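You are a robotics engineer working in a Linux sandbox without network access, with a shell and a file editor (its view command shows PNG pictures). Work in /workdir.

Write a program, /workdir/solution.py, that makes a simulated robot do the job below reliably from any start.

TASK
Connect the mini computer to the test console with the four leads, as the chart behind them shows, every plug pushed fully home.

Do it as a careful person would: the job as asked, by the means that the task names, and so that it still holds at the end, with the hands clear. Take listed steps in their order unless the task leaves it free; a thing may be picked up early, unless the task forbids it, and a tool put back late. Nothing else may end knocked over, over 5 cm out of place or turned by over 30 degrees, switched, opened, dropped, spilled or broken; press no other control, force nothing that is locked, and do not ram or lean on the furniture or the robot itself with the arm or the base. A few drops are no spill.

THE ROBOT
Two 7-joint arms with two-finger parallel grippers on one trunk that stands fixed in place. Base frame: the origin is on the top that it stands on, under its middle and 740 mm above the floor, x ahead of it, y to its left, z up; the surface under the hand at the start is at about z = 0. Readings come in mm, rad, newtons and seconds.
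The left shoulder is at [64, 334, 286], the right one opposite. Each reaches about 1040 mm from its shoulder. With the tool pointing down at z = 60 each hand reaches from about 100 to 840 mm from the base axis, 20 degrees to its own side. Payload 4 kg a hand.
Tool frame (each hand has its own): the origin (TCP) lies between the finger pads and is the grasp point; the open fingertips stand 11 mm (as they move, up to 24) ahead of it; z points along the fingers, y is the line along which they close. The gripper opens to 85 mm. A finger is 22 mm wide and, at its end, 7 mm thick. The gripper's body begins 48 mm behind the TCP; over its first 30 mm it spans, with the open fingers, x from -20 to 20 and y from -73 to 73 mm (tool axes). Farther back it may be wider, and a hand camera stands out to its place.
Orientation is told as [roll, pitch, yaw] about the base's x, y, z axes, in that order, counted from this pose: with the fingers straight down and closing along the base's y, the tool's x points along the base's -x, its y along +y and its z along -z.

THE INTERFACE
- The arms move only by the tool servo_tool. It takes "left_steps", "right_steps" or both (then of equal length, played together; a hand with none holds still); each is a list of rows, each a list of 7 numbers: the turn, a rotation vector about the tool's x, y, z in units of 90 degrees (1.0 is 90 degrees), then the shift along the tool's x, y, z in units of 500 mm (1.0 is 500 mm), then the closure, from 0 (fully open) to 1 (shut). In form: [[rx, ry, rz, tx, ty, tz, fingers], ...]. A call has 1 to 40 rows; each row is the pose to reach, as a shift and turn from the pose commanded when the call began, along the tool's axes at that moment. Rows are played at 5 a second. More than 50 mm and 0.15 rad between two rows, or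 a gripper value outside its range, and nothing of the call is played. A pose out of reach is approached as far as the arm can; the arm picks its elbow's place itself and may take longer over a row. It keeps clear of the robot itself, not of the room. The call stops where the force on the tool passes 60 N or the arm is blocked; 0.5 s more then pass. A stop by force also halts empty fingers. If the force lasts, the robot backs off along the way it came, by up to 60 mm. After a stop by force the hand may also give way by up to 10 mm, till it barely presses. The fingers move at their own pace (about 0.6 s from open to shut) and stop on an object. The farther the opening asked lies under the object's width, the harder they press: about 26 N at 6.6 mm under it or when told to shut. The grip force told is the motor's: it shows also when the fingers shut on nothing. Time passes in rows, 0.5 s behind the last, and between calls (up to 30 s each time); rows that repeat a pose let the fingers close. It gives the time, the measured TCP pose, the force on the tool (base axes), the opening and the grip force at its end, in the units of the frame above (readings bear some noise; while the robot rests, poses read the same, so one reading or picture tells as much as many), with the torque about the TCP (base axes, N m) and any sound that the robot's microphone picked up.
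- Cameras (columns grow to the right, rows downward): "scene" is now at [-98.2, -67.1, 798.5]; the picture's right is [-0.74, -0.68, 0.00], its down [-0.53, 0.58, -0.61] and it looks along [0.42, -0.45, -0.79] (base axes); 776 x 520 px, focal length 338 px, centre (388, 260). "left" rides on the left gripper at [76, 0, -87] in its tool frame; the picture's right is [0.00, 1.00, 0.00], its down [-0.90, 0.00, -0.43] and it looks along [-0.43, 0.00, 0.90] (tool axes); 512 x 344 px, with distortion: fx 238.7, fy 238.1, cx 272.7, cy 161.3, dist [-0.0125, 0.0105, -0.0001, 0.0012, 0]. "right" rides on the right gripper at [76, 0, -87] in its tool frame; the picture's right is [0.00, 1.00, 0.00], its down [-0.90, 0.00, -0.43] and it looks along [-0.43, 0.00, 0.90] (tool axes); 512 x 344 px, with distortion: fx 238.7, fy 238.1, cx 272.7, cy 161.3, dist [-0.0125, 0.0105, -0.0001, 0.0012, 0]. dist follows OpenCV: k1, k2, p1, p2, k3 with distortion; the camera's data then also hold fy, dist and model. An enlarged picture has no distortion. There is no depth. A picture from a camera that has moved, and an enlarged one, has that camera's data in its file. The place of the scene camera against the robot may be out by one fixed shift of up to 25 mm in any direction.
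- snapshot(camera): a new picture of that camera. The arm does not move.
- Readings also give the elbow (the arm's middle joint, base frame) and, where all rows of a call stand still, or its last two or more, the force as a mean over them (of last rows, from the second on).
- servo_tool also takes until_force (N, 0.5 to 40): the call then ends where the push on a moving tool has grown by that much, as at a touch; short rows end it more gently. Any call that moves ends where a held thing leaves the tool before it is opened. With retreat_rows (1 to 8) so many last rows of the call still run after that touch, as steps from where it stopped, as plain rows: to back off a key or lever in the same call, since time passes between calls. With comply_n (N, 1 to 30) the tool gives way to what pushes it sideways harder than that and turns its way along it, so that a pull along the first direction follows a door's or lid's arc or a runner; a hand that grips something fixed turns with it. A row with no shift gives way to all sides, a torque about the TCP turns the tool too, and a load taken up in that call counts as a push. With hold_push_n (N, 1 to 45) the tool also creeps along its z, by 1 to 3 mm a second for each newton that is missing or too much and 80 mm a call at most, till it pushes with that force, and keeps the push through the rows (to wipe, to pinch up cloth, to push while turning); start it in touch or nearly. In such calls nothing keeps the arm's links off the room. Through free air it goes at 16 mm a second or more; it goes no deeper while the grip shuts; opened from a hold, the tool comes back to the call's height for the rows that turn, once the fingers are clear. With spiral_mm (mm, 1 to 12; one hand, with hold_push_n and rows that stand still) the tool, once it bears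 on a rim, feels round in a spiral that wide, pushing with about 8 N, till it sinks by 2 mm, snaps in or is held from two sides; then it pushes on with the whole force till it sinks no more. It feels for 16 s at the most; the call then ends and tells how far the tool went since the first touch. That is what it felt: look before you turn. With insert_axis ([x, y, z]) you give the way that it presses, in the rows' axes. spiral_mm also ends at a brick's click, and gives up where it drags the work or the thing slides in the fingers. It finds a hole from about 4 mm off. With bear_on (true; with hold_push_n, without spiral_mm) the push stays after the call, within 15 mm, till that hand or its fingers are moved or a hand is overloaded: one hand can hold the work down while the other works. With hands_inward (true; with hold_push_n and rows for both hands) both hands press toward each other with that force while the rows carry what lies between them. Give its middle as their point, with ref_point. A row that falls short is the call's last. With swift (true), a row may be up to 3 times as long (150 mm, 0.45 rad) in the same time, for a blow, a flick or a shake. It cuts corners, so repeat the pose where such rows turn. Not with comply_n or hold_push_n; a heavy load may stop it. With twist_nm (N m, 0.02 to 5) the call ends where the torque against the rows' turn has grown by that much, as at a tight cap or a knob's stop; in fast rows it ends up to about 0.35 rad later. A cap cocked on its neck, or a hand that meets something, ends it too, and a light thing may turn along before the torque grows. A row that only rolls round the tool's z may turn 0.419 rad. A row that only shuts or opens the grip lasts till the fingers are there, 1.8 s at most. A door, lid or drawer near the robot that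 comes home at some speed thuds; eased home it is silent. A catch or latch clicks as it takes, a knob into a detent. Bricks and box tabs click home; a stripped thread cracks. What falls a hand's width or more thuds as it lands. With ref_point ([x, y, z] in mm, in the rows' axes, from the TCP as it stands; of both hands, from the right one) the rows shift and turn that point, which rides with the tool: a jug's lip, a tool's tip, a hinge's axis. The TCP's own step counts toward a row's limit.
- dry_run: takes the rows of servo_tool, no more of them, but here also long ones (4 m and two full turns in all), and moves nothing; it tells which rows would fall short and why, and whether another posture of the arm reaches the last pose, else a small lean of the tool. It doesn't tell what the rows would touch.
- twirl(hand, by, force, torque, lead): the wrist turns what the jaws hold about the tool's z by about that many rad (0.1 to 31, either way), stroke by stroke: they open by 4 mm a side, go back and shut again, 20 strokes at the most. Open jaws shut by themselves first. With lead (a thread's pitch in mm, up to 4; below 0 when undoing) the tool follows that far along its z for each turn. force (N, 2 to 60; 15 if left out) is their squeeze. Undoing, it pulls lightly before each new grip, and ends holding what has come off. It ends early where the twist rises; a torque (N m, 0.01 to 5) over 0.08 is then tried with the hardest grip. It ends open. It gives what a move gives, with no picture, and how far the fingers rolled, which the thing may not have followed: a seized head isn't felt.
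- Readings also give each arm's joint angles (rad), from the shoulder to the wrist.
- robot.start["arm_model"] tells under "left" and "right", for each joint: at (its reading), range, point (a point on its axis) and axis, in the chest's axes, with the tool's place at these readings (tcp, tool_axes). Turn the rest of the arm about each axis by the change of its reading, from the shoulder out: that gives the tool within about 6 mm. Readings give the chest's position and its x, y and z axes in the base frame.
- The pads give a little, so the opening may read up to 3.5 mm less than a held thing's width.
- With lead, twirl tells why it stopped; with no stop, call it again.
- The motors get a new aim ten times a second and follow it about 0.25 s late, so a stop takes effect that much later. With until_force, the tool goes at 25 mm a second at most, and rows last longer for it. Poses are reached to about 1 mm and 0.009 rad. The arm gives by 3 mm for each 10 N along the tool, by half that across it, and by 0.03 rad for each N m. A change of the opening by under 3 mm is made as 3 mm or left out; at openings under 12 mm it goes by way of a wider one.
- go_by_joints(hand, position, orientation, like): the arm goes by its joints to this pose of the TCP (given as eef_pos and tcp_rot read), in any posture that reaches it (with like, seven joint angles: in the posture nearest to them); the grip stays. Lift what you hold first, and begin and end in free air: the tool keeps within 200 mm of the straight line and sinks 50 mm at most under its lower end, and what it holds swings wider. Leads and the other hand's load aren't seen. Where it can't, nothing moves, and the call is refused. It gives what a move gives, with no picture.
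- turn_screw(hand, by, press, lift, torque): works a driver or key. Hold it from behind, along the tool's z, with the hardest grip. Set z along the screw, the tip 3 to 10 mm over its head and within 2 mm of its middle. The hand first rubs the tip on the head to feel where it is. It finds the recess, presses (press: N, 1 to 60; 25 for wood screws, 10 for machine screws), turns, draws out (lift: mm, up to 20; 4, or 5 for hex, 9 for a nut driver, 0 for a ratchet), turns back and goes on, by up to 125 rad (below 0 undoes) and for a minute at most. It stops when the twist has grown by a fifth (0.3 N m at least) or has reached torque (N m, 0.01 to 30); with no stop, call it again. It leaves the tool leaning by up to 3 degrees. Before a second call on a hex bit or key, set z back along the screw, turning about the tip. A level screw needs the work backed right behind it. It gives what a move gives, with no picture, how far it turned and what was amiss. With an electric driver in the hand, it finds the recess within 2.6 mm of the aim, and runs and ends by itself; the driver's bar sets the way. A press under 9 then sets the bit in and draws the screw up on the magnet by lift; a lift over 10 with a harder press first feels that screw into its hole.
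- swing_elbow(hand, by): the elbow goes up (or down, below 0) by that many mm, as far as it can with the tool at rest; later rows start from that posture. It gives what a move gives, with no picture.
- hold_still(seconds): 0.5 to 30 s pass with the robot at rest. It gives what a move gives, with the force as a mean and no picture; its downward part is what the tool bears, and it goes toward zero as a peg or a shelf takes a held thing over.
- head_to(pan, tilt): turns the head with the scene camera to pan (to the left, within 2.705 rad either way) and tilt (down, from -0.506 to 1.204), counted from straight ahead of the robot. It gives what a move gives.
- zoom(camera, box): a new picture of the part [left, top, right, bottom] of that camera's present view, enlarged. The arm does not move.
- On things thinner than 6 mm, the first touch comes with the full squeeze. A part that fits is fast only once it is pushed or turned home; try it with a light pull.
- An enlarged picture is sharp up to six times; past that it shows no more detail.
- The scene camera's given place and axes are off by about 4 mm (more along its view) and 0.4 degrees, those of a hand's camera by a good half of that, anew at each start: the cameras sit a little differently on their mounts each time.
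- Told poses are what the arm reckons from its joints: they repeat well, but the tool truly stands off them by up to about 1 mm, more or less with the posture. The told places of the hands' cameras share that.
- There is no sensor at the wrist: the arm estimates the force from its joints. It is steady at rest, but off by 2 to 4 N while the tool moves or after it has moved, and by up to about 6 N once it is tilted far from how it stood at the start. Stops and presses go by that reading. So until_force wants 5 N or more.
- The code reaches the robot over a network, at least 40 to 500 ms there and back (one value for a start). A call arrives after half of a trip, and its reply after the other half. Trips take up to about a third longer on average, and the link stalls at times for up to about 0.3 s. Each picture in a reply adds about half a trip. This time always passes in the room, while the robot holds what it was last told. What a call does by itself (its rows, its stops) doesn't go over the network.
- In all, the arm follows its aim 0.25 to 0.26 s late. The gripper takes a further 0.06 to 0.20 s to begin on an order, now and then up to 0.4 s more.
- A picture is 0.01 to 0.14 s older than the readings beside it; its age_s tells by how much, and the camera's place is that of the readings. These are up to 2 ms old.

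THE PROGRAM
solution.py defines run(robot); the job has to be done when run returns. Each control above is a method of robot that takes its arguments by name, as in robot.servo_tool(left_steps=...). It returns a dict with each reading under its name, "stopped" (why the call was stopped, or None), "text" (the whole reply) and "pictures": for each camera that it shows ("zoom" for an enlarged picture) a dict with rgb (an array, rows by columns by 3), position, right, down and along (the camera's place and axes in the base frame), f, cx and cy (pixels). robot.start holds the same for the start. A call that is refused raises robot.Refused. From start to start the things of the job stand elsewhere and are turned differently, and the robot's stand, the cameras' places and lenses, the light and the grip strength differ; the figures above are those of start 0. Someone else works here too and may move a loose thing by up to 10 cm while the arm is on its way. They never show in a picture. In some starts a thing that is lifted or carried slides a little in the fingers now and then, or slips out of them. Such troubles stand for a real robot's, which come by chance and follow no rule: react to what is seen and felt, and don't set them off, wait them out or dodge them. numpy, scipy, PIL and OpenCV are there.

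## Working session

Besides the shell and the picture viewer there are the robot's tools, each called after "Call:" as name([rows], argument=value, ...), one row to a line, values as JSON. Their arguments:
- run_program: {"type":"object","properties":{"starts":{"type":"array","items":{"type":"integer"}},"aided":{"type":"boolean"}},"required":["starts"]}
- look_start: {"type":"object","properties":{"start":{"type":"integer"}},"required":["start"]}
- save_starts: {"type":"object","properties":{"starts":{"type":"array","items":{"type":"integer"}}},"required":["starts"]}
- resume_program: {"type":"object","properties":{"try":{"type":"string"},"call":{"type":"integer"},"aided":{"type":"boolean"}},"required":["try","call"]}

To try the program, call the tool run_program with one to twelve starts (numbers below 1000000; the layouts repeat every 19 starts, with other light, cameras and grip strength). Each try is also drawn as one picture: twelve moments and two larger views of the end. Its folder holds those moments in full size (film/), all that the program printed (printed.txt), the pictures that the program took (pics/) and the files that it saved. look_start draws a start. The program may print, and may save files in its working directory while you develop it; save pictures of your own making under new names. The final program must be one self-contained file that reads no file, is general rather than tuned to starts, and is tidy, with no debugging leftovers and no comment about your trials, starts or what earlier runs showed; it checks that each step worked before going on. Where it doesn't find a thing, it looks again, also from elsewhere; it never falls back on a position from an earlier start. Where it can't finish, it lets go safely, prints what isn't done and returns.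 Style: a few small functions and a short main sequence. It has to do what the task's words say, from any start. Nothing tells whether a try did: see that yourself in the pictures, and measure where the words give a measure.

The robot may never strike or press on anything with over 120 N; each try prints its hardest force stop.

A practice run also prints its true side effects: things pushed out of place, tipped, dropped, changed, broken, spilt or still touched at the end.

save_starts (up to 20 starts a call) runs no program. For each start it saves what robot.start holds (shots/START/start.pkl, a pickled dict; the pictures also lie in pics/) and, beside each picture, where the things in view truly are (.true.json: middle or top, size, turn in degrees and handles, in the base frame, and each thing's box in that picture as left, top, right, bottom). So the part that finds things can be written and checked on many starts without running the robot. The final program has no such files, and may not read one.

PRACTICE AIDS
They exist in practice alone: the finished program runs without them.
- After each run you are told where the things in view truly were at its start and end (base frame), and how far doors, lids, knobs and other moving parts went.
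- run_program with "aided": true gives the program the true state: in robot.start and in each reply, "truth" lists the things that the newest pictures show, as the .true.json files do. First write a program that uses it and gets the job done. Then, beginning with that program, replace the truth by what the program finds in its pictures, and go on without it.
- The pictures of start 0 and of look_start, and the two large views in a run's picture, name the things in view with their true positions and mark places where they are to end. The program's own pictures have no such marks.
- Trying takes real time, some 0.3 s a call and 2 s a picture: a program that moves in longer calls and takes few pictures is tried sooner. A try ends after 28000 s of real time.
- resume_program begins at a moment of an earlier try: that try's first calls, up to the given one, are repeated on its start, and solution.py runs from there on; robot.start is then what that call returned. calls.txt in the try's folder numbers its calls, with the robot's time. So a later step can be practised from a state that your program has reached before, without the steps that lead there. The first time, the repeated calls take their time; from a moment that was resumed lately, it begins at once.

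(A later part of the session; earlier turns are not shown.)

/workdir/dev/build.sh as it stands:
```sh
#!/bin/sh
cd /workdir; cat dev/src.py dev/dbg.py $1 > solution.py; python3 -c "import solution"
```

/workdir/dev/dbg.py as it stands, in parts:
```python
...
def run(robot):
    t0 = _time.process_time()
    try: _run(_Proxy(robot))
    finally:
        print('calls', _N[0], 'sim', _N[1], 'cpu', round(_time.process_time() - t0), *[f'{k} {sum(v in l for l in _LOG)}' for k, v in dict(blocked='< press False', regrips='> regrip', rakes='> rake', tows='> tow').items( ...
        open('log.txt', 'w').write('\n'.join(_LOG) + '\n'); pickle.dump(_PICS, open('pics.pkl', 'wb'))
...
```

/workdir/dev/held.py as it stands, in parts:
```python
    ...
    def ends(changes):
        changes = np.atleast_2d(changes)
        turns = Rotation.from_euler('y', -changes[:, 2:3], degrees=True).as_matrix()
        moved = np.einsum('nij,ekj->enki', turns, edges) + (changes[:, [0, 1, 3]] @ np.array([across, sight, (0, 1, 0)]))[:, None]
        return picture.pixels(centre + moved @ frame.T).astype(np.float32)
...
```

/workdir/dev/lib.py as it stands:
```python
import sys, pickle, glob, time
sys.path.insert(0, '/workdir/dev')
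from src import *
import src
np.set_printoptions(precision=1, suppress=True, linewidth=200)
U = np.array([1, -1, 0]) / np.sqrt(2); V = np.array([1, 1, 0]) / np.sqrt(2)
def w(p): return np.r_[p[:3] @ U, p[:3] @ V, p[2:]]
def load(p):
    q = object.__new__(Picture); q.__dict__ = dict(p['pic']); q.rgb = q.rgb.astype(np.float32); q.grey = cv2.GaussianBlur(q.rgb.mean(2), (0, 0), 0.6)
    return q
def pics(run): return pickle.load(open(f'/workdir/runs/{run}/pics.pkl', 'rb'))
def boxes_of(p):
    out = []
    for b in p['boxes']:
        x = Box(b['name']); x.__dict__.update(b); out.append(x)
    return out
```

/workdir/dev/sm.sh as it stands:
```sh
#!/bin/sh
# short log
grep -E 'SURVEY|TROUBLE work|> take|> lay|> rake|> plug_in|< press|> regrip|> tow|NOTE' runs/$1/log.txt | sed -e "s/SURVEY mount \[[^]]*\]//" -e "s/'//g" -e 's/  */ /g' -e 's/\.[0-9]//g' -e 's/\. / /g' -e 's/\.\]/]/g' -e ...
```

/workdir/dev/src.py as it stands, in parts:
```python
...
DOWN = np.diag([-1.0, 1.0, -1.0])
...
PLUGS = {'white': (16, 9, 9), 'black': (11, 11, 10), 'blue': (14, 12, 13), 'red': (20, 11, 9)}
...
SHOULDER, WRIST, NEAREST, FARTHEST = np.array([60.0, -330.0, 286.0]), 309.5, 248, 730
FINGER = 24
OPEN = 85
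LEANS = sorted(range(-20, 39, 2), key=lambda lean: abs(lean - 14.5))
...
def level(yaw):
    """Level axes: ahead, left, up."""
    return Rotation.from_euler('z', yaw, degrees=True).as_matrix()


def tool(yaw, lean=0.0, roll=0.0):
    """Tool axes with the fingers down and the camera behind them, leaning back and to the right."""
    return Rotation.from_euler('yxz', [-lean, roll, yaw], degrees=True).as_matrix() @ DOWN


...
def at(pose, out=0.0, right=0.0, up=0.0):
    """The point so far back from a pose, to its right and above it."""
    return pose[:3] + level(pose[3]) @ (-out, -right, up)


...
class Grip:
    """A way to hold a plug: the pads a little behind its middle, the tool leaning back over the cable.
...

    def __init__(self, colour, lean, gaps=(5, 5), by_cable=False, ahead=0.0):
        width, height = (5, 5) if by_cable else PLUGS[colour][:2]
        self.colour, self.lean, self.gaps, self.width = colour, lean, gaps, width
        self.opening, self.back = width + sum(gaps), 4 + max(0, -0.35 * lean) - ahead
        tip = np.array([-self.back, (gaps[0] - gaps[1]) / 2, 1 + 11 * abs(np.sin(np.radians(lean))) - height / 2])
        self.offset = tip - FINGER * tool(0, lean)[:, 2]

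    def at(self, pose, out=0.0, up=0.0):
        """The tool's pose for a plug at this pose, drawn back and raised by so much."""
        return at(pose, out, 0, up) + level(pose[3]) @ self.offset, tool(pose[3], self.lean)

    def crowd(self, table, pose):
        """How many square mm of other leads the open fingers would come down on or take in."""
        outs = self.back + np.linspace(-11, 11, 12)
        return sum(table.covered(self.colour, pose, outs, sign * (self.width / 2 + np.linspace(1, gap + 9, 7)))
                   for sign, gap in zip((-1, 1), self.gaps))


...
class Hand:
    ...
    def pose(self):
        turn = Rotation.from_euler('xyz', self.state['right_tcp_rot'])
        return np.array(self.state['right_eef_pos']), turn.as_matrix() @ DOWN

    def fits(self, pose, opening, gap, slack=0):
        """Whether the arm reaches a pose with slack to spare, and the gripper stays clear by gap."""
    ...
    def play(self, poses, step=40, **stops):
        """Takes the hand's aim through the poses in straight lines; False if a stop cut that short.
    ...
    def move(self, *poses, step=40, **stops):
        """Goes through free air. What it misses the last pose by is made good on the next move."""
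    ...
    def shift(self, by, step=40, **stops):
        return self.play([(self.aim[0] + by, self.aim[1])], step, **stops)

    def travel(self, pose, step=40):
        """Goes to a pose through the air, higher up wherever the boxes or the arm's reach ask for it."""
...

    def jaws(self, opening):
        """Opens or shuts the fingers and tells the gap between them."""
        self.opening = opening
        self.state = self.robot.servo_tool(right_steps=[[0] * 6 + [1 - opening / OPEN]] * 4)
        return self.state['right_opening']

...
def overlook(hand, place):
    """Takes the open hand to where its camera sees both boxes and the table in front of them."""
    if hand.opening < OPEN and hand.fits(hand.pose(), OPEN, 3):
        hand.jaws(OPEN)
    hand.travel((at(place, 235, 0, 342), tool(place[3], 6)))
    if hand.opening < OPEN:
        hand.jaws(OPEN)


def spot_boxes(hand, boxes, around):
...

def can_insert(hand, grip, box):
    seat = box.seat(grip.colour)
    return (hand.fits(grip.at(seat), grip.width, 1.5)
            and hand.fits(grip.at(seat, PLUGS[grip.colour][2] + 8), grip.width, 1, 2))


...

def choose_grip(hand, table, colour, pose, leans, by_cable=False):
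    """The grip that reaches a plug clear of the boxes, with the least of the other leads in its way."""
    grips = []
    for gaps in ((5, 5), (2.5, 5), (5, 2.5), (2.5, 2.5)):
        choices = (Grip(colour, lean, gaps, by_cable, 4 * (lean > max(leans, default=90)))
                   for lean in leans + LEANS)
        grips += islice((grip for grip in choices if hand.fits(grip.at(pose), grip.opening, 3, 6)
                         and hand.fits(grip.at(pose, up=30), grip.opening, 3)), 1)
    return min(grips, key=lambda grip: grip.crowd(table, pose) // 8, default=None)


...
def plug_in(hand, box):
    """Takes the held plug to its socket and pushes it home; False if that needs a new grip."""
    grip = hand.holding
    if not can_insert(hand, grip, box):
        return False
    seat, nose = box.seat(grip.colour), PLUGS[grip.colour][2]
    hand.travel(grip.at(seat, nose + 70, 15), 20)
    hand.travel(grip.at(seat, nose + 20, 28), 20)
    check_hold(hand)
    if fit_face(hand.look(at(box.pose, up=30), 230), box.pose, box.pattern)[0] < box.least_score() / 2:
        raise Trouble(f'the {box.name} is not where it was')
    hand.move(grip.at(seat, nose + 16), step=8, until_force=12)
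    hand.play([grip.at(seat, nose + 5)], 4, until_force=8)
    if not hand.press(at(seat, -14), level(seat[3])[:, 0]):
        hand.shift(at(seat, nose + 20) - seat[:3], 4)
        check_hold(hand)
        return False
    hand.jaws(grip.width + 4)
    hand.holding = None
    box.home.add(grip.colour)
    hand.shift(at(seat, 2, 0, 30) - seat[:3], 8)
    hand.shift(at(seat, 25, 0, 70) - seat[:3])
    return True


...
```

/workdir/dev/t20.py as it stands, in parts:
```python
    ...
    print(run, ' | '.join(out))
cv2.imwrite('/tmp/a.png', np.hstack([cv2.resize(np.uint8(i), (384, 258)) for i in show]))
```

Call:
run_program(starts=[38,42,45,50])

```text
start 38: the program ran to its end; ended at 990 s after 543 calls; force stops 0; side effects: none; picture: runs/020_start38/film.png
truly, at the start (base frame, mm): black power lead middle [312.0, -459.0, 3.0]; black plug middle [195.0, -327.0, 6.0], turned 40.0 degrees; black plug middle [424.0, -596.0, 6.0], turned -140.0 degrees; red video lead middle [237.0, -544.0, 3.0]; red plug middle [355.0, -676.0, 6.0], turned -137.0 degrees; white usb lead middle [379.0, -409.0, 3.0]; white plug middle [251.0, -289.0, 5.0], turned 46.0 degrees; white plug middle [503.0, -536.0, 5.0], turned -134.0 degrees; blue network lead middle [264.0, -499.0, 3.0]; blue plug middle [387.0, -628.0, 6.0], turned -135.0 degrees; teal staff t-shirt middle [350.0, 19.0, 56.0], its own corners (two of the hem, then the upper outer ends) [[269.0, -25.0, 6.0], [316.0, -4.0, 5.0], [323.0, -91.0, 19.0], [337.0, -64.0, 5.0]], the middle of its top edge [374.0, 48.0, 100.0], 10% lying open; test console middle [527.0, -393.0, 56.0], turned -45.0 degrees; white washing tub middle [350.0, 21.0, 40.0], turned -45.0 degrees; mini computer middle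 [364.0, -260.0, 30.0], turned -44.0 degrees
truly, at the end (base frame, mm): black power lead middle [292.0, -377.0, 20.0]; black plug middle [273.0, -243.0, 35.0], turned -44.0 degrees; black plug middle [426.0, -395.0, 36.0], turned -45.0 degrees; red video lead middle [310.0, -400.0, 28.0]; red plug middle [297.0, -267.0, 36.0], turned -45.0 degrees; red plug middle [449.0, -420.0, 36.0], turned -49.0 degrees; white usb lead middle [365.0, -451.0, 19.0]; white plug middle [347.0, -317.0, 36.0], turned -44.0 degrees; white plug middle [500.0, -470.0, 36.0], turned -47.0 degrees; blue network lead middle [357.0, -460.0, 20.0]; blue plug middle [373.0, -340.0, 36.0], turned -45.0 degrees; blue plug middle [477.0, -444.0, 36.0], turned -45.0 degrees; teal staff t-shirt middle [349.0, 20.0, 56.0], its own corners (two of the hem, then the upper outer ends) [[267.0, -23.0, 6.0], [314.0, -3.0, 5.0], [321.0, -90.0, 18.0], [335.0, -63.0, 5.0]], the middle of its top edge [373.0, 49.0, 100.0], 10% lying open; white washing tub middle [349.0, 21.0, 40.0], turned -46.0 degrees; test console middle [528.0, -392.0, 56.0], turned -45.0 degrees; mini computer middle [375.0, -239.0, 30.0], turned -45.0 degrees
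red lead, computer: the plug does not go in
red lead, computer: the plug does not go in
red lead, computer: the plug does not go in
All four leads are plugged in.
calls 543 sim 989.3 cpu 54 blocked 7 regrips 10 rakes 1 tows 3

start 42: the program ran to its end; ended at 659 s after 337 calls; force stops 0; side effects: none; picture: runs/020_start42/film.png
truly, at the start (base frame, mm): black power lead middle [268.0, -574.0, 4.0]; black plug middle [142.0, -463.0, 6.0], turned 29.0 degrees; black plug middle [430.0, -632.0, 6.0], turned -105.0 degrees; red video lead middle [250.0, -610.0, 3.0]; red plug middle [120.0, -491.0, 6.0], turned 46.0 degrees; red plug middle [375.0, -735.0, 6.0], turned -134.0 degrees; white usb lead middle [355.0, -461.0, 3.0]; white plug middle [224.0, -343.0, 5.0], turned 47.0 degrees; white plug middle [481.0, -585.0, 5.0], turned -133.0 degrees; blue network lead middle [292.0, -558.0, 3.0]; blue plug middle [171.0, -426.0, 6.0], turned 44.0 degrees; blue plug middle [405.0, -698.0, 6.0], turned -137.0 degrees; teal staff t-shirt middle [350.0, -51.0, 56.0], its own corners (two of the hem, then the upper outer ends) [[269.0, -96.0, 6.0], [316.0, -75.0, 5.0], [323.0, -162.0, 19.0], [337.0, -134.0, 5.0]], the middle of its top edge [374.0, -23.0, 100.0], 10% lying open; white washing tub middle [350.0, -50.0, 40.0], turned -45.0 degrees; mini computer middle [378.0, -314.0, 30.0], turned -45.0 degrees
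truly, at the end (base frame, mm): black power lead middle [292.0, -451.0, 24.0]; black plug middle [278.0, -318.0, 36.0], turned -45.0 degrees; black plug middle [425.0, -465.0, 36.0], turned -45.0 degrees; red video lead middle [315.0, -476.0, 28.0]; red plug middle [302.0, -343.0, 36.0], turned -45.0 degrees; red plug middle [450.0, -490.0, 36.0], turned -46.0 degrees; white usb lead middle [365.0, -525.0, 20.0]; white plug middle [352.0, -392.0, 36.0], turned -45.0 degrees; white plug middle [499.0, -540.0, 36.0], turned -47.0 degrees; blue network lead middle [357.0, -534.0, 22.0]; blue plug middle [378.0, -415.0, 36.0], turned -45.0 degrees; blue plug middle [476.0, -514.0, 36.0], turned -45.0 degrees; teal staff t-shirt middle [350.0, -51.0, 56.0], its own corners (two of the hem, then the upper outer ends) [[269.0, -96.0, 6.0], [316.0, -75.0, 5.0], [323.0, -162.0, 19.0], [337.0, -134.0, 5.0]], the middle of its top edge [374.0, -23.0, 100.0], 10% lying open; white washing tub middle [350.0, -50.0, 40.0], turned -45.0 degrees; test console middle [528.0, -462.0, 56.0], turned -45.0 degrees; mini computer middle [380.0, -315.0, 30.0], turned -45.0 degrees
black lead, computer: the plug does not go in
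All four leads are plugged in.
calls 337 sim 656.4 cpu 36 blocked 2 regrips 3 rakes 1 tows 0

start 45: the program ran to its end; ended at 492 s after 295 calls; force stops 0; side effects: none; picture: runs/020_start45/film.png
truly, at the start (base frame, mm): black power lead middle [319.0, -529.0, 3.0]; black plug middle [189.0, -410.0, 6.0], turned 46.0 degrees; black plug middle [444.0, -655.0, 6.0], turned -134.0 degrees; red video lead middle [250.0, -597.0, 3.0]; red plug middle [119.0, -479.0, 6.0], turned 47.0 degrees; red plug middle [377.0, -720.0, 6.0], turned -133.0 degrees; white usb lead middle [358.0, -468.0, 3.0]; white plug middle [239.0, -337.0, 5.0], turned 41.0 degrees; white plug middle [471.0, -603.0, 5.0], turned -139.0 degrees; blue network lead middle [270.0, -548.0, 3.0]; blue plug middle [144.0, -421.0, 6.0], turned 44.0 degrees; blue plug middle [390.0, -680.0, 6.0], turned -136.0 degrees; teal staff t-shirt middle [350.0, -51.0, 56.0], its own corners (two of the hem, then the upper outer ends) [[269.0, -96.0, 6.0], [316.0, -75.0, 5.0], [323.0, -162.0, 19.0], [337.0, -134.0, 5.0]], the middle of its top edge [374.0, -23.0, 100.0], 10% lying open; white washing tub middle [350.0, -50.0, 40.0], turned -45.0 degrees
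truly, at the end (base frame, mm): black power lead middle [292.0, -451.0, 23.0]; black plug middle [275.0, -318.0, 36.0], turned -45.0 degrees; black plug middle [427.0, -468.0, 36.0], turned -46.0 degrees; red video lead middle [317.0, -476.0, 28.0]; red plug middle [301.0, -341.0, 36.0], turned -45.0 degrees; red plug middle [452.0, -492.0, 36.0], turned -46.0 degrees; white usb lead middle [368.0, -525.0, 20.0]; white plug middle [351.0, -391.0, 36.0], turned -45.0 degrees; white plug middle [502.0, -542.0, 36.0], turned -45.0 degrees; blue network lead middle [358.0, -533.0, 21.0]; blue plug middle [377.0, -414.0, 36.0], turned -45.0 degrees; blue plug middle [478.0, -516.0, 36.0], turned -45.0 degrees; teal staff t-shirt middle [350.0, -51.0, 56.0], its own corners (two of the hem, then the upper outer ends) [[269.0, -96.0, 6.0], [316.0, -75.0, 5.0], [323.0, -162.0, 19.0], [337.0, -134.0, 5.0]], the middle of its top edge [374.0, -23.0, 100.0], 10% lying open; white washing tub middle [350.0, -50.0, 40.0], turned -45.0 degrees; test console middle [530.0, -465.0, 56.0], turned -45.0 degrees; mini computer middle [378.0, -313.0, 30.0], turned -45.0 degrees
All four leads are plugged in.
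calls 295 sim 490.9 cpu 32 blocked 0 regrips 2 rakes 1 tows 0

start 50: the program ran to its end; ended at 650 s after 366 calls; force stops 0; side effects: none; picture: runs/020_start50/film.png
truly, at the start (base frame, mm): black power lead middle [350.0, -487.0, 4.0]; black plug middle [194.0, -405.0, 6.0], turned 61.0 degrees; black plug middle [496.0, -588.0, 6.0], turned -129.0 degrees; red video lead middle [245.0, -610.0, 3.0]; red plug middle [368.0, -737.0, 6.0], turned -135.0 degrees; white usb lead middle [352.0, -510.0, 3.0]; white plug middle [236.0, -383.0, 5.0], turned 47.0 degrees; white plug middle [470.0, -638.0, 5.0], turned -128.0 degrees; blue network lead middle [282.0, -547.0, 3.0]; blue plug middle [403.0, -679.0, 6.0], turned -136.0 degrees; teal staff t-shirt middle [350.0, -51.0, 56.0], its own corners (two of the hem, then the upper outer ends) [[269.0, -96.0, 6.0], [316.0, -75.0, 5.0], [323.0, -162.0, 19.0], [337.0, -134.0, 5.0]], the middle of its top edge [374.0, -23.0, 100.0], 10% lying open; test console middle [527.0, -464.0, 56.0], turned -45.0 degrees; white washing tub middle [350.0, -50.0, 40.0], turned -45.0 degrees; mini computer middle [378.0, -314.0, 30.0], turned -45.0 degrees
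truly, at the end (base frame, mm): black power lead middle [314.0, -457.0, 21.0]; black plug middle [278.0, -319.0, 36.0], turned -44.0 degrees; black plug middle [426.0, -467.0, 36.0], turned -43.0 degrees; red video lead middle [316.0, -476.0, 25.0]; red plug middle [303.0, -343.0, 36.0], turned -45.0 degrees; red plug middle [451.0, -491.0, 35.0], turned -45.0 degrees; white usb lead middle [366.0, -510.0, 21.0]; white plug middle [352.0, -393.0, 36.0], turned -45.0 degrees; white plug middle [500.0, -541.0, 36.0], turned -46.0 degrees; blue network lead middle [358.0, -534.0, 19.0]; blue plug middle [378.0, -416.0, 36.0], turned -45.0 degrees; blue plug middle [477.0, -515.0, 36.0], turned -46.0 degrees; teal staff t-shirt middle [350.0, -51.0, 56.0], its own corners (two of the hem, then the upper outer ends) [[269.0, -96.0, 6.0], [316.0, -75.0, 5.0], [323.0, -162.0, 19.0], [337.0, -134.0, 5.0]], the middle of its top edge [374.0, -23.0, 100.0], 10% lying open; white washing tub middle [350.0, -50.0, 40.0], turned -45.0 degrees; mini computer middle [380.0, -315.0, 30.0], turned -45.0 degrees; test console middle [528.0, -463.0, 56.0], turned -45.0 degrees
black lead, computer: the lead is not in the fingers
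black lead, computer: the plug does not go in
All four leads are plugged in.
calls 366 sim 648.2 cpu 41 blocked 2 regrips 3 rakes 2 tows 0
```

```bash
cd /workdir; for s in 38 42 50; do echo == $s; grep -B3 -E '< press False' runs/020_start$s/log.txt | grep -E '^\[[0-9]+ [0-9]+s\]    \. ' | sed -e "s/'the right tool went since the first touch': //" | cut -c1-200; done; sh dev/sm.sh 020_start38 | grep -v '{' | tail -n +14 | tr '\n' ' ' | cut -c1-2500
```

```text
== 38
[198 326s]    . 5 [369.1 -18.2  57.4] [-12.    0.2  46.4] F [ 3.8 -0.4  0.5] op 10.8 31.8 q [  52   28   38  -25 -125] 
[199 327s]    . 4 [369.7  -7.1  57.7] [-12.    0.2  46.6] F [ 1.2 -1.5 -2.5] op 10.8 31.5 q [  52   29   38  -25 -126] 
[200 333s]    . 5 [367.1  19.5  59.2] [-11.9   0.4  45.1] F [ 1.1 -0.5  0.2] op 10.8 32.1 q [  55   30   39  -25 -129] {'stopped': 'stopped in row 5 (right hand): it sank and bears again, or i', '[6.1
[328 548s]    . 5 [400.1 -15.1  58.5] [-7.7  0.1 44.9] F [1.7 1.7 1. ] op 20.0 31.6 q [ 175  -25  162   30 -176] 
[329 549s]    . 5 [400.2 -15.1  58.6] [-7.7  0.1 44.9] F [1.7 1.7 1. ] op 20.0 32.1 q [ 175  -25  162   30 -176] {'right hand out of reach, approached as far as the arm can': 'row 1 (row 1: joint 1, 7
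[330 561s]    . 5 [401.    1.8  59.5] [-7.5  0.6 44.8] F [ 2.8 -0.4  0.7] op 20.0 31.5 q [ 175  -26  160   28 -176] {'right hand out of reach, approached as far as the arm can': 'row 5 (row 5: joint 1
[344 588s]    . 5 [400.6 -14.7  57.7] [-8.   0.3 45. ] F [2.4 1.6 1.3] op 20.0 32.0 q [ 175  -25  161   30 -176] 
[345 589s]    . 4 [400.6 -11.2  57.8] [-7.9  0.8 44.9] F [1.5 1.8 0. ] op 20.0 32.1 q [ 174  -25  161   29 -175] {'right hand out of reach, approached as far as the arm can': 'row 2 (row 2: joint 1, 7
[346 602s]    . 5 [400.9   5.2  59.7] [-7.9  0.8 44.9] F [2.7 0.3 1.1] op 20.0 31.7 q [ 175  -26  159   28 -176] {'right hand out of reach, approached as far as the arm can': 'row 5 (row 5: joint 1, 7
[405 706s]    . 5 [400.3 -14.2  57.5] [-8.   0.4 44.9] F [1.8 0.5 3. ] op 20.0 31.4 q [ 175  -25  161   30 -176] 
[406 707s]    . 4 [401.1 -10.7  58.1] [-8.   0.4 45. ] F [2.9 0.9 2.3] op 20.0 31.8 q [ 175  -25  161   30 -176] {'right hand out of reach, approached as far as the arm can': 'row 2 (row 2: joint 1, 7
[407 720s]    . 5 [401.4   4.9  59. ] [-7.9  0.8 44.9] F [1.1 1.  0. ] op 20.0 31.5 q [ 175  -26  159   28 -176] {'right hand out of reach, approached as far as the arm can': 'row 5 (row 5: joint 1, 7
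[421 747s]    . 5 [400.2 -14.1  58.2] [-7.5  0.5 44.9] F [ 3.3  1.6 -0.2] op 20.0 32.0 q [ 174  -25  161   30 -175] 
[422 748s]    . 4 [399.9 -10.5  57.9] [-7.9  0.5 45.1] F [ 2.4  1.8 -0.3] op 20.0 32.2 q [ 175  -25  161   29 -176] {'right hand out of reach, approached as far as the arm can': 'row 2 (row 2: joint 1
[423 760s]    . 5 [401.5   5.1  59.1] [-7.7  1.  45.2] F [1.  1.  0.6] op 20.0 31.9 q [ 175  -26  159   28 -175] {'right hand out of reach, approached as far as the arm can': 'row 5 (row 5: joint 1, 7
[482 865s]    . 5 [400.4 -15.1  58.5] [-7.8  0.6 44.9] F [3.  0.9 0.9] op 20.0 31.9 q [ 174  -25  161   30 -175] 
[483 866s]    . 5 [400.4 -15.1  58.5] [-7.8  0.6 44.9] F [3.1 0.8 0.9] op 20.0 31.6 q [ 174  -25  161   30 -175] {'right hand out of reach, approached as far as the arm can': 'row 1 (row 1: joint 1, 7
[484 878s]    . 5 [401.4   1.8  59.2] [-7.7  1.  44.9] F [ 2.7 -0.   0.9] op 20.0 31.6 q [ 174  -26  159   28 -175] {'right hand out of reach, approached as far as the arm can': 'row 5 (row 5: joint 1
[498 905s]    . 5 [399.9 -14.3  58.1] [-8.   0.5 44.6] F [ 1.  -1.7  0.2] op 20.0 32.0 q [ 174  -25  161   30 -176] 
[499 906s]    . 4 [400.  -14.2  58.2] [-8.   0.5 44.6] F [ 1.1 -1.7  0.2] op 20.0 31.8 q [ 174  -25  161   30 -176] {'right hand out of reach, approached as far as the arm can': 'row 1 (row 1: joint 1
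[500 918s]    . 5 [401.1   1.9  58.9] [-7.5  0.9 45.1] F [ 4.1 -1.3  1.2] op 20.0 32.0 q [ 175  -26  159   28 -175] {'right hand out of reach, approached as far as the arm can': 'row 5 (row 5: joint 1
== 42
[170 331s]    . 5 [419.2 -61.1  57.6] [-13.9  -0.1  44.7] F [-0.4 -3.5  0.9] op 11.2 23.2 q [  17   25    9   10 -153] 
[171 333s]    . 4 [419.2 -49.3  57.6] [-13.9  -0.1  44.7] F [-1.  -1.4  1.2] op 11.2 22.7 q [  18   26    9    9 -153] 
[172 340s]    . 5 [421.8 -31.2  57.4] [-14.7   0.5  44.2] F [ 0.6 -1.6  0.6] op 11.2 22.7 q [  19   27    8    7 -153] {'stopped': 'stopped in row 5 (right hand): it sank and bears again, or i', '[5.7
[186 366s]    . 5 [419.5 -61.8  57.8] [-14.1  -0.2  44.7] F [-1.3 -0.4 -0.1] op 11.2 22.6 q [  17   25    9   10 -153] 
[187 368s]    . 4 [418.7 -49.8  57.9] [-13.6   0.3  44.7] F [-1.6 -1.7  0.1] op 11.2 22.7 q [  17   25    8    8 -152] 
[188 376s]    . 5 [421.  -30.7  58.5] [-15.8   0.4  44.8] F [-1.2 -2.8 -0.1] op 11.2 23.0 q [  20   27    9    7 -154] {'stopped': 'stopped in row 5 (right hand): it sank and bears again, or i', '[9.9
== 50
[195 342s]    . 5 [420.3 -62.8  57.6] [-13.8  -0.1  44.9] F [ 0.4 -1.2  1.2] op 10.8 41.3 q [  28   26   25   -5 -134] 
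[196 343s]    . 4 [419.3 -50.9  57.5] [-13.8  -0.1  44.9] F [ 0.8 -3.3 -1.6] op 10.8 40.9 q [  29   27   24   -6 -135] 
[197 352s]    . 5 [422.8 -30.1  59.2] [-13.8   1.4  44.1] F [ 0.8 -1.6 -1.8] op 10.8 41.2 q [  29   28   24   -8 -134] {'stopped': 'stopped in row 5 (right hand): it sank and bears again, or i', '[3.9
[211 375s]    . 5 [419.2 -62.3  57.3] [-14.    0.1  44.9] F [ 0.6 -0.6 -0.8] op 10.8 41.4 q [  30   27   27   -8 -131] 
[212 377s]    . 4 [419.7 -50.7  57.4] [-14.    0.1  44.9] F [-0.3 -2.8 -0.6] op 10.8 40.8 q [  31   27   27   -8 -132] 
[213 388s]    . 5 [421.9 -30.1  60.4] [-15.7   0.5  45.1] F [ 0.7 -2.3  0.9] op 10.8 41.0 q [  35   29   28   -9 -134] {'stopped': 'stopped in row 5 (right hand): it sank and bears again, or i', '[6.0
[165 271s] > lay_down [ 496 -142 2 125] [177 287s] > take Grip(black,20,5/5) [ 446 -124 5 93] [186 304s] > plug_in computer [186 304s] > regrip computer [193 319s] > plug_in computer [200 333s] < press False  [202 336s] > regrip computer [209 349s] > plug_in computer [216 363s] < press True  [225 372s] > take Grip(blue,22,5/5) [ 710 -170 6 318] [234 390s] > plug_in console [241 403s] < press True  [250 413s] > take Grip(blue,24,5/5) [ 394 -167 6 142] [259 431s] > plug_in computer [259 431s] > regrip computer [266 444s] > plug_in computer [273 457s] < press True  [282 466s] > take Grip(red,14,5/5) [ 723 -228 5 314] [291 484s] > plug_in console [298 498s] < press True  [307 507s] > take Grip(red,28,5/5) [ 381 -213 5 156] [316 526s] > plug_in computer [316 526s] > regrip computer [323 539s] > plug_in computer [330 561s] < press False  [332 564s] > regrip computer [339 579s] > plug_in computer [346 602s] < press False  [348 604s] !! the plug does not go in [350 607s] > lay_down [ 562 -191 5 135 ] [363 629s] > tow red computer 0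 [372 650s] > lay_down [ 492 -141 2 -55 ] [384 666s] > take Grip(red,32,5/5) [408 -96 5 88] [393 683s] > plug_in computer [393 683s] > regrip computer [400 698s] > plug_in computer [407 720s] < press False  [409 722s] > regrip computer [416 738s] > plug_in computer [423 760s] < press False  [425 763s] !! the plug does not go in [427 766s] > lay_down [ 562 -190 5 135 ] [440 788s] > tow red computer 1 [449 808s] > lay_down [ 492 -180 2 -55 ] [461 825s] > take Grip(red,30,5/5) [ 406 -137 5 93] [470 842s] > plug_in computer [470 842s] > regrip computer [477 856s] > plug_in computer [484 878s] < press False  [486 881s] > regrip computer [493 896s] > plug_in computer [500 918s] < press False  [502 921s] !! the plug does not go in [504 924s] > lay_down [ 562 -191 5 134] [518 947s] > take Grip(red,-4,5/5) [ 547 -240 5 132] [527 965s] > plug_in computer [534 980s] < press True  
```

```bash
cd /workdir && python3 - <<'E'
import sys; sys.path.insert(0,'dev')
from lib import *
import subprocess
ims=[]
for run,ns in (('020_start38',(186,193,196,202,209,212)),('020_start42',(158,165,168,174,181,184)),('020_start50',(183,190,193,199,206,209))):
    row=[]
    P=[p for p in pics(run) if p['by']=='_shot']
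    for n in ns:
        p=min(P,key=lambda p:abs(p['n']-n))
        im=np.uint8(255*(p['pic']['rgb'][::-1,::-1,::-1]/255.)**0.6)[:,126:386]
        im=cv2.resize(im,None,fx=0.7,fy=0.7,interpolation=cv2.INTER_AREA); cv2.putText(im,f"{p['n']} L{p['holding']['lean']}",(4,16),0,0.5,(0,0,255),2); row.append(im)
    ims.append(np.hstack(row))
cv2.imwrite('/tmp/a.png',np.vstack(ims))
E
awk -F'[][ ]' '($2>=158 && $2<=174)' runs/020_start42/log.txt | grep -v -E 'fit_p|SURV'| sed -e "s/'the right tool went since the first touch': //" -e "s/'stopped': '[^']*', //"| cut -c1-150; grep -E '^\[216 ' runs/020_start38/log.txt | cut -c1-120;  grep -B1 -E '< press True' runs/020_start42/log.txt | grep -E ' op 1[01]' | cut -c1-120
```

```text
[158 306s] > plug_in  computer
[158 306s] > regrip   computer
[159 311s]    . 14 [474.8 -91.7  71.4] [-13.8   0.   59.7] F [ 0.2 -1.2 -0.4] op 11.2 23.1 q [   7   22   11   19 -135] 
[160 313s]    . 3 [475.5 -90.8  51.8] [-13.8   0.   59.8] F [-1.6  0.3  0.3] op 11.2 23.1 q [   8   26   13   20 -136] 
[161 317s]    . 14 [475.8 -93.4  27.2] [-14.5   0.   59.5] F [ 2.3 -6.2 21.6] op 10.8 22.4 q [  10   33   15   21 -137] 
[162 318s]    . 3 [475.5 -90.9  26.8] [-14.3   0.1  59.8] F [-0.8 -2.7  0.9] op 10.8 22.9 q [  10   33   15   21 -137] 
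[163 320s]    . 4 [475.6 -90.9  27.8] [-14.3   0.1  59.8] F [-2.1 -3.   0.3] op 11.2 22.7 q [  10   32   15   21 -137] 
[164 323s]    . 6 [475.  -91.2  82.2] [-14.1  -0.1  59.7] F [-0.2 -0.4 -0.4] op 11.2 22.9 q [   7   20   10   19 -135] 
[165 323s] > plug_in  computer
[166 326s]    . 9 [ 419.1 -114.8  127.6] [-14.2   0.4  44.6] F [-0.6 -2.  -0.6] op 11.2 23.1 q [  11    7   11   12 -145] 
[167 328s]    . 5 [419.3 -65.1  85.3] [-13.9  -0.1  44.7] F [-0.2 -1.9  1.5] op 11.2 22.9 q [  16   19    9   10 -152] 
[169 328s] < fit_face (0.44,[489.  -20.4   1.6  44.9])  [489.2 -18.3   1.7  44.8] 
[170 331s]    . 5 [419.2 -61.1  57.6] [-13.9  -0.1  44.7] F [-0.4 -3.5  0.9] op 11.2 23.2 q [  17   25    9   10 -153] 
[171 333s]    . 4 [419.2 -49.3  57.6] [-13.9  -0.1  44.7] F [-1.  -1.4  1.2] op 11.2 22.7 q [  18   26    9    9 -153] 
[172 340s]    . 5 [421.8 -31.2  57.4] [-14.7   0.5  44.2] F [ 0.6 -1.6  0.6] op 11.2 22.7 q [  19   27    8    7 -153] {'[5.7, 1.3, 0.2]', 'stopped in
[172 340s] < press False   
[173 343s]    . 9 [422.1 -61.2  57.5] [-14.8   0.4  44.1] F [-1.5 -0.5 -0.7] op 11.2 22.5 q [  17   26   10    8 -151] 
[174 343s] > regrip   computer
[216 363s]    . 5 [364.4  19.4  58.3] [-8.6  0.7 44.6] F [ 3.  -1.1  0.6] op 10.8 31.5 q [  48   27   31  -23 -132] {'st
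[216 363s] < press True   
[130 252s]    . 5 [630.6 -42.9  58.8] [12.6  0.7 45.9] F [ 0.1 -2.5  0.8] op 11.2 23.2 q [-46  34 -19  -4 -99] {'stopped
[221 438s]    . 5 [420.6 -35.5  59. ] [-20.2   0.3  45.2] F [-2.2 -3.7 -0.4] op 11.2 22.7 q [  25   30   12    7 -154] {
```

View /tmp/a.png

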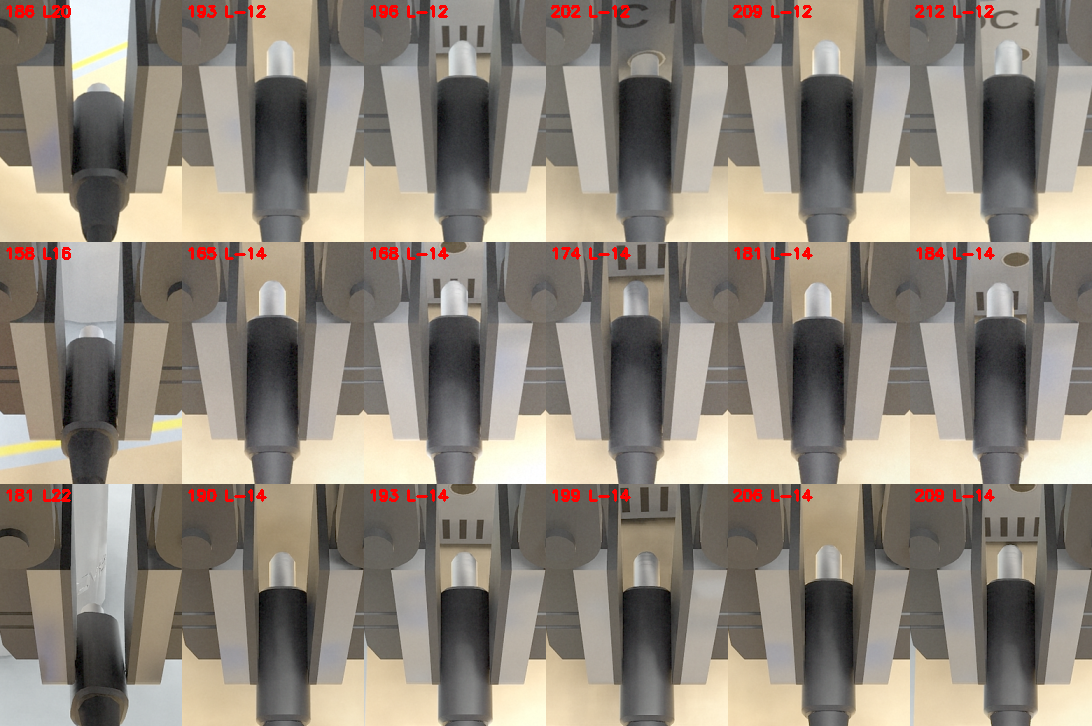

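```bash
cd /workdir && python3 - <<'E'
import re
for s in (38,42,45,50):
    out=[];last=None;ctx=''
    for l in open(f'runs/020_start{s}/log.txt'):
        m=re.search(r'> (take|regrip|plug_in|rake|tow|push_back|calibrate|read_chart|lay_down)',l)
        if m: ctx=m.group(1)
        m=re.search(r'^\[(\d+) .*\. \d+ (\[.*?\]) (\[.*?\]).* q \[(.*?)\]',l)
        if not m: continue
        q=list(map(int,m.group(4).split())); flip=abs(q[2])>90
        if flip!=last: out.append(f"{m.group(1)} {ctx} {'FLIP' if flip else 'ok'} {re.sub(r'[.][0-9]*','',m.group(2))}{re.sub(r'[.][0-9]*','',m.group(3))} from{prev[:3] if last is not None else ''} to{q[:3]}")
        last=flip; prev=q
    print(s); print('\n'.join(re.sub(' +',' ',o) for o in out[:12]))
E
awk -F'[][ ]' '($2>=304 && $2<=328)' runs/020_start38/log.txt | grep -v -E 'fit_|SURV'| sed -E 's/ F \[.*op [^q]*//' | cut -c1-120
```

```text
38
1 ok [ 595 -226 342][ 6 -0 45 ] from to[-30, 1, 28]
226 take FLIP [ 698 -171 92][ 22 0 -41] from[50, -36, 59] to[128, -25, 175]
359 lay_down ok [ 543 -206 342 ][ 5 0 45] from[72, -19, 108] to[13, -13, 55]
378 lay_down FLIP [ 489 -139 140][ -6 0 -55 ] from[13, 46, 72] to[31, 34, 95]
436 lay_down ok [ 545 -204 342][ 5 0 45 ] from[73, -19, 108] to[14, -13, 56]
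457 lay_down FLIP [ 542 -204 342][ 5 -0 44] from[19, 31, 90] to[67, 10, 136]
514 lay_down ok [ 542 -206 342][ 6 -0 44] from[70, -24, 101] to[16, -15, 57]
519 take FLIP [ 550 -240 90][ -3 0 133] from[16, -15, 57] to[72, -32, 115]
528 plug_in ok [398 -68 140][-4 0 44] from[75, -32, 119] to[51, 0, 48]
42
1 ok [ 595 -225 342 ][ 5 0 44] from to[-60, 2, -3]
45
1 ok [ 595 -225 342 ][ 6 0 45] from to[-37, 1, 20]
280 plug_in FLIP [ 454 -114 112][-7 0 44] from[-21, 21, 35] to[52, 41, 99]
281 plug_in ok [452 -65 84][-7 0 45 ] from[52, 41, 99] to[54, 48, 90]
289 plug_in FLIP [453 -61 158][-9 -0 44] from[59, 50, 89] to[66, 43, 105]
50
1 ok [ 595 -226 341][ 6 -0 45] from to[-16, 1, 42]
256 take FLIP [ 746 -192 93 ][ 21 -0 -42] from[48, -28, 78] to[125, -28, 173]
[307 507s] > work_on   red computer 0
[307 507s] > take  Grip(red,28,5/5) [ 381.6 -213.     5.5  156.5]
[308 514s]    . 17 [ 391.7 -208.8   92.2] [ 28.1  -0.1 156.4]q [101 -34 129  35 -28] 
[309 516s]    . 4 [ 391.7 -208.9   92.2] [ 28.1   0.  156.5]q [101 -34 129  35 -28] 
[311 519s]    . 5 [ 392.7 -206.8   41.5] [ 28.    0.  157.8]q [110 -43 139  48 -39] 
[312 521s]    . 6 [ 392.8 -207.4   25.6] [ 28.    0.1 157.8]q [112 -46 142  52 -42] 
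[313 522s]    . 2 [ 392.8 -207.    27.1] [ 28.    0.1 157.8]q [112 -46 142  52 -42] 
[314 524s]    . 4 [ 392.8 -207.    27. ] [ 28.    0.1 157.8]q [112 -46 142  52 -42] 
[315 526s]    . 6 [ 392.6 -207.6   82.8] [ 28.    0.1 157.7]q [103 -36 130  38 -30] 
[316 526s] > plug_in  computer
[316 526s] > regrip   computer
[317 529s]    . 10 [ 566.1 -190.9   71.9] [ -8.1   0.  134.9]q [104 -24 147  57 -54] 
[318 531s]    . 4 [ 565.8 -191.3   50.6] [ -8.    0.  134.9]q [115 -26 161  68 -63] 
[319 534s]    . 14 [ 570.5 -191.3   25.8] [ -8.8   0.1 135.1]q [ 109  -34  152  108 -104] 
[320 536s]    . 3 [ 566.8 -191.1   26.9] [ -8.1   0.  134.9]q [107 -35 149 103 -99] 
[321 538s]    . 4 [ 566.9 -191.1   27. ] [ -8.1   0.  134.9]q [107 -35 149 103 -99] 
[322 539s]    . 6 [ 565.9 -191.6   81.3] [ -8.1   0.  134.9]q [ 92 -26 131  61 -59] 
[323 539s] > plug_in  computer
[324 544s]    . 18 [399.2 -68.5 121.5] [-8.1  0.1 45.2]q [ 141   -9  134   19 -158] 
[325 545s]    . 5 [399.9 -18.   84.7] [-8.1  0.1 45.2]q [ 166  -20  151   28 -174] 
[328 548s]    . 5 [400.1 -15.1  58.5] [-7.7  0.1 44.9]q [ 175  -25  162   30 -176] 
```

```bash
cd /workdir && cat > dev/depth.py <<'E'
import re,sys,glob,numpy as np
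NOSE={'white':9,'black':10,'blue':13,'red':9}
for f in sorted(sum((glob.glob(f'/workdir/runs/{r}_*/log.txt') for r in sys.argv[1:]),[])):
    P=[];out=[]
    for l in open(f):
        m=re.search(r'> take\s+Grip\((\w+),(-?\d+)',l)
        if m: col,lean,re_=m.group(1),m.group(2),''
        if '> regrip' in l: re_+='R'
        m=re.search(r'\. \d+ \[(.*?)\] \[(.*?)\]',l)
        if m: P.append(np.array((m.group(1)+' '+m.group(2)).split(),float))
        if '< press' in l:
            d=P[-1]-P[-3]
            out.append(f"{col[:3]}{lean}{re_}{'' if not re_ else int(round(P[-3][3]))}{'' if 'True' in l else '!'}({d[0]:.0f},{d[1]-NOSE[col]-16:.0f},{d[2]:.0f})")
    print(f.split('/')[-2][4:],' '.join(out))
E
python3 dev/depth.py 020
```

```text
start38 whi24(0,5,3) whi20R2(-5,22,0) bla14(0,3,2) bla20R-12!(-2,12,2) bla20RR-12(-5,12,1) blu22(-0,2,2) blu24R12(1,7,1) red14(0,3,2) red28R-8!(1,-8,1) red28RR-8!(0,-5,2) red32R-8!(1,-6,2) red32RR-8!(1,-6,1) red30R-8!(1,-8,1) red30RR-8!(1,-9,1) red-4(1,4,0)
start42 whi24(2,7,4) whi14(-0,-0,1) bla14(-5,5,1) bla16R-14!(3,4,-0) bla16RR-14!(2,5,1) bla-18(-2,3,2) blu22(-0,0,2) blu16(1,1,2) red14(-1,0,2) red18R-8(-0,5,1)
start45 whi24(11,18,1) whi14(-0,-1,-0) bla14(0,-2,2) bla26R-14(0,4,3) blu22(0,-1,1) blu16(-1,-1,1) red14(-0,-1,1) red18R-8(1,3,1)
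start50 whi24(1,4,2) whi14(-0,-0,1) bla14(0,1,1) bla22R-14!(2,7,2) bla22RR-14!(3,6,3) bla-16(-1,1,1) blu22(-0,1,2) blu16(0,1,1) red14(-0,1,1) red18R-8(-1,6,2)
```

```bash
cd /workdir && cat > dev/ed.py <<'E'
class Src:
    def __init__(s, path='/workdir/dev/src.py'): s.path=path; s.s=open(path).read()
    def rep(s,a,b,n=1):
        assert s.s.count(a)==n,(s.s.count(a),a)
        s.s=s.s.replace(a,b)
    def cut(s,a,b,new):
        i=s.s.index(a); j=s.s.index(b,i); s.s=s.s[:i]+new+s.s[j:]
    def save(s): open(s.path,'w').write(s.s)
E
python3 - <<'E'
import sys; sys.path.insert(0,'dev')
from ed import Src
S=Src(); rep,cut=S.rep,S.cut
rep(", by_cable=False, ahead=0.0):",", by_cable=False):")
rep("4 + max(0, -0.35 * lean) - ahead","4 + max(0, -0.35 * lean)")
rep("choices = (Grip(colour, lean, gaps, by_cable, 4 * (lean > max(leans, default=90)))\n                   for lean in leans + LEANS)","choices = (Grip(colour, lean, gaps, by_cable) for lean in leans + LEANS)")
cut("    def at(self, pose, out=0.0, up=0.0):","    def crowd(",'''    def at(self, pose, out=0.0, up=0.0, roll=0.0):
        """The tool's pose for a plug at this pose, drawn back, raised and rolled about its axis by so much."""
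        return at(pose, out, 0, up) + tool(pose[3], 0, roll) @ DOWN @ self.offset, tool(pose[3], self.lean, roll)

''')
cut("def can_insert(","def choose_grip(",'''def rolls_for(hand, grip, box):
    """The rolls at which the hand can push a plug home with this grip. Only a round plug may be rolled."""
    seat, (width, height, nose) = box.seat(grip.colour), PLUGS[grip.colour]
    return [roll for roll in (range(0, 46, 5) if width == height else [0])
            if hand.fits(grip.at(seat, roll=roll), width, 1.5, roll / 3)
            and hand.fits(grip.at(seat, nose + 8, roll=roll), width, 1, 2 + roll / 3)]


def leans_for(hand, colour, box):
    """The leans at which the hand can push this plug home, those with room to spare first."""
    leans = [lean for lean in LEANS if rolls_for(hand, Grip(colour, lean), box)]
    return sorted(leans, key=lambda lean: -sum(abs(other - lean) <= 4 for other in leans))


''')
rep('''    if not can_insert(hand, grip, box):
        return False
    seat, nose = box.seat(grip.colour), PLUGS[grip.colour][2]
    hand.travel(grip.at(seat, nose + 70, 15), 20)
    hand.travel(grip.at(seat, nose + 20, 28), 20)
''','''    rolls = rolls_for(hand, grip, box)
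    if not rolls:
        return False
    seat, nose, roll = box.seat(grip.colour), PLUGS[grip.colour][2], rolls[0]
    hand.travel(grip.at(seat, nose + 70, 15, roll), 20)
    hand.travel(grip.at(seat, nose + 20, 28, roll), 20)
''')
rep("hand.move(grip.at(seat, nose + 16), step=8","hand.move(grip.at(seat, nose + 16, 0, roll), step=8")
rep("hand.play([grip.at(seat, nose + 5)], 4","hand.play([grip.at(seat, nose + 5, 0, roll)], 4")
rep('''    hand.shift(at(seat, 2, 0, 30) - seat[:3], 8)
    hand.shift(at(seat, 25, 0, 70) - seat[:3])
''','''    hand.shift(level(seat[3]) @ (-2, 0, 0) - 30 * tool(seat[3], 0, roll)[:, 2], 8)
    hand.shift(at(seat, 25, 0, 70) - seat[:3])
''')
rep('''    def jaws(self, opening):''','''    def unwind(self):
        """In free air: turns the shoulder's joints back if they have wound towards their ends."""
        if np.abs(self.state['right_joint angles'])[[0, 2]].max() > 1.4:
            self.state = self.robot.go_by_joints(hand='right', position=list(self.state['right_eef_pos']),
                                                 orientation=list(self.state['right_tcp_rot']), like=PLAIN_POSTURE)
            self.aim = self.pose()

    def jaws(self, opening):''')
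rep('''    if hand.opening < OPEN:
        hand.jaws(OPEN)
''','''    if hand.opening < OPEN:
        hand.jaws(OPEN)
    hand.unwind()
''')
rep("FINGER = 24\n","PLAIN_POSTURE = [-0.5, 0, 0, 1.8, 0, 1.3, -1.7]\nFINGER = 24\n")
S.save()
d=open('dev/dbg.py').read()
d=d.replace("tows='> tow')","tows='> tow', unwinds='. 0 ')")
open('dev/dbg.py','w').write(d)
E
sh dev/build.sh; cd dev; python3 - <<'E'
from lib import *
class H(Hand):
    def __init__(s): pass
for run,n in (('020_start38',186),('020_start42',158)):
    p=[p for p in pics(run) if p['n']<=n][-1]; B=boxes_of(p); h=H(); h.boxes=B
    t=time.time()
    for b in B: print(b.name,[(l,rolls_for(h,Grip('black',l),b)[:1]) for l in range(-12,39,8)], leans_for(h,'black',b)[:3], leans_for(h,'red',b)[:3])
    print(time.time()-t)
E
```

```text
computer [(-12, [0]), (-4, [10]), (4, []), (12, [25]), (20, [30]), (28, [35]), (36, [40])] [14, 16, 12] [-8, -10, -12]
console [(-12, []), (-4, []), (4, []), (12, []), (20, []), (28, []), (36, [])] [] [14, 16, 12]
0.3145163059234619
computer [(-12, [0]), (-4, [10]), (4, [15]), (12, [20]), (20, [25]), (28, [25]), (36, [25])] [14, 16, 12] [-8, -10, -12]
console [(-12, []), (-4, []), (4, []), (12, []), (20, []), (28, []), (36, [])] [] [14, 16, 12]
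0.3372001647949219
```

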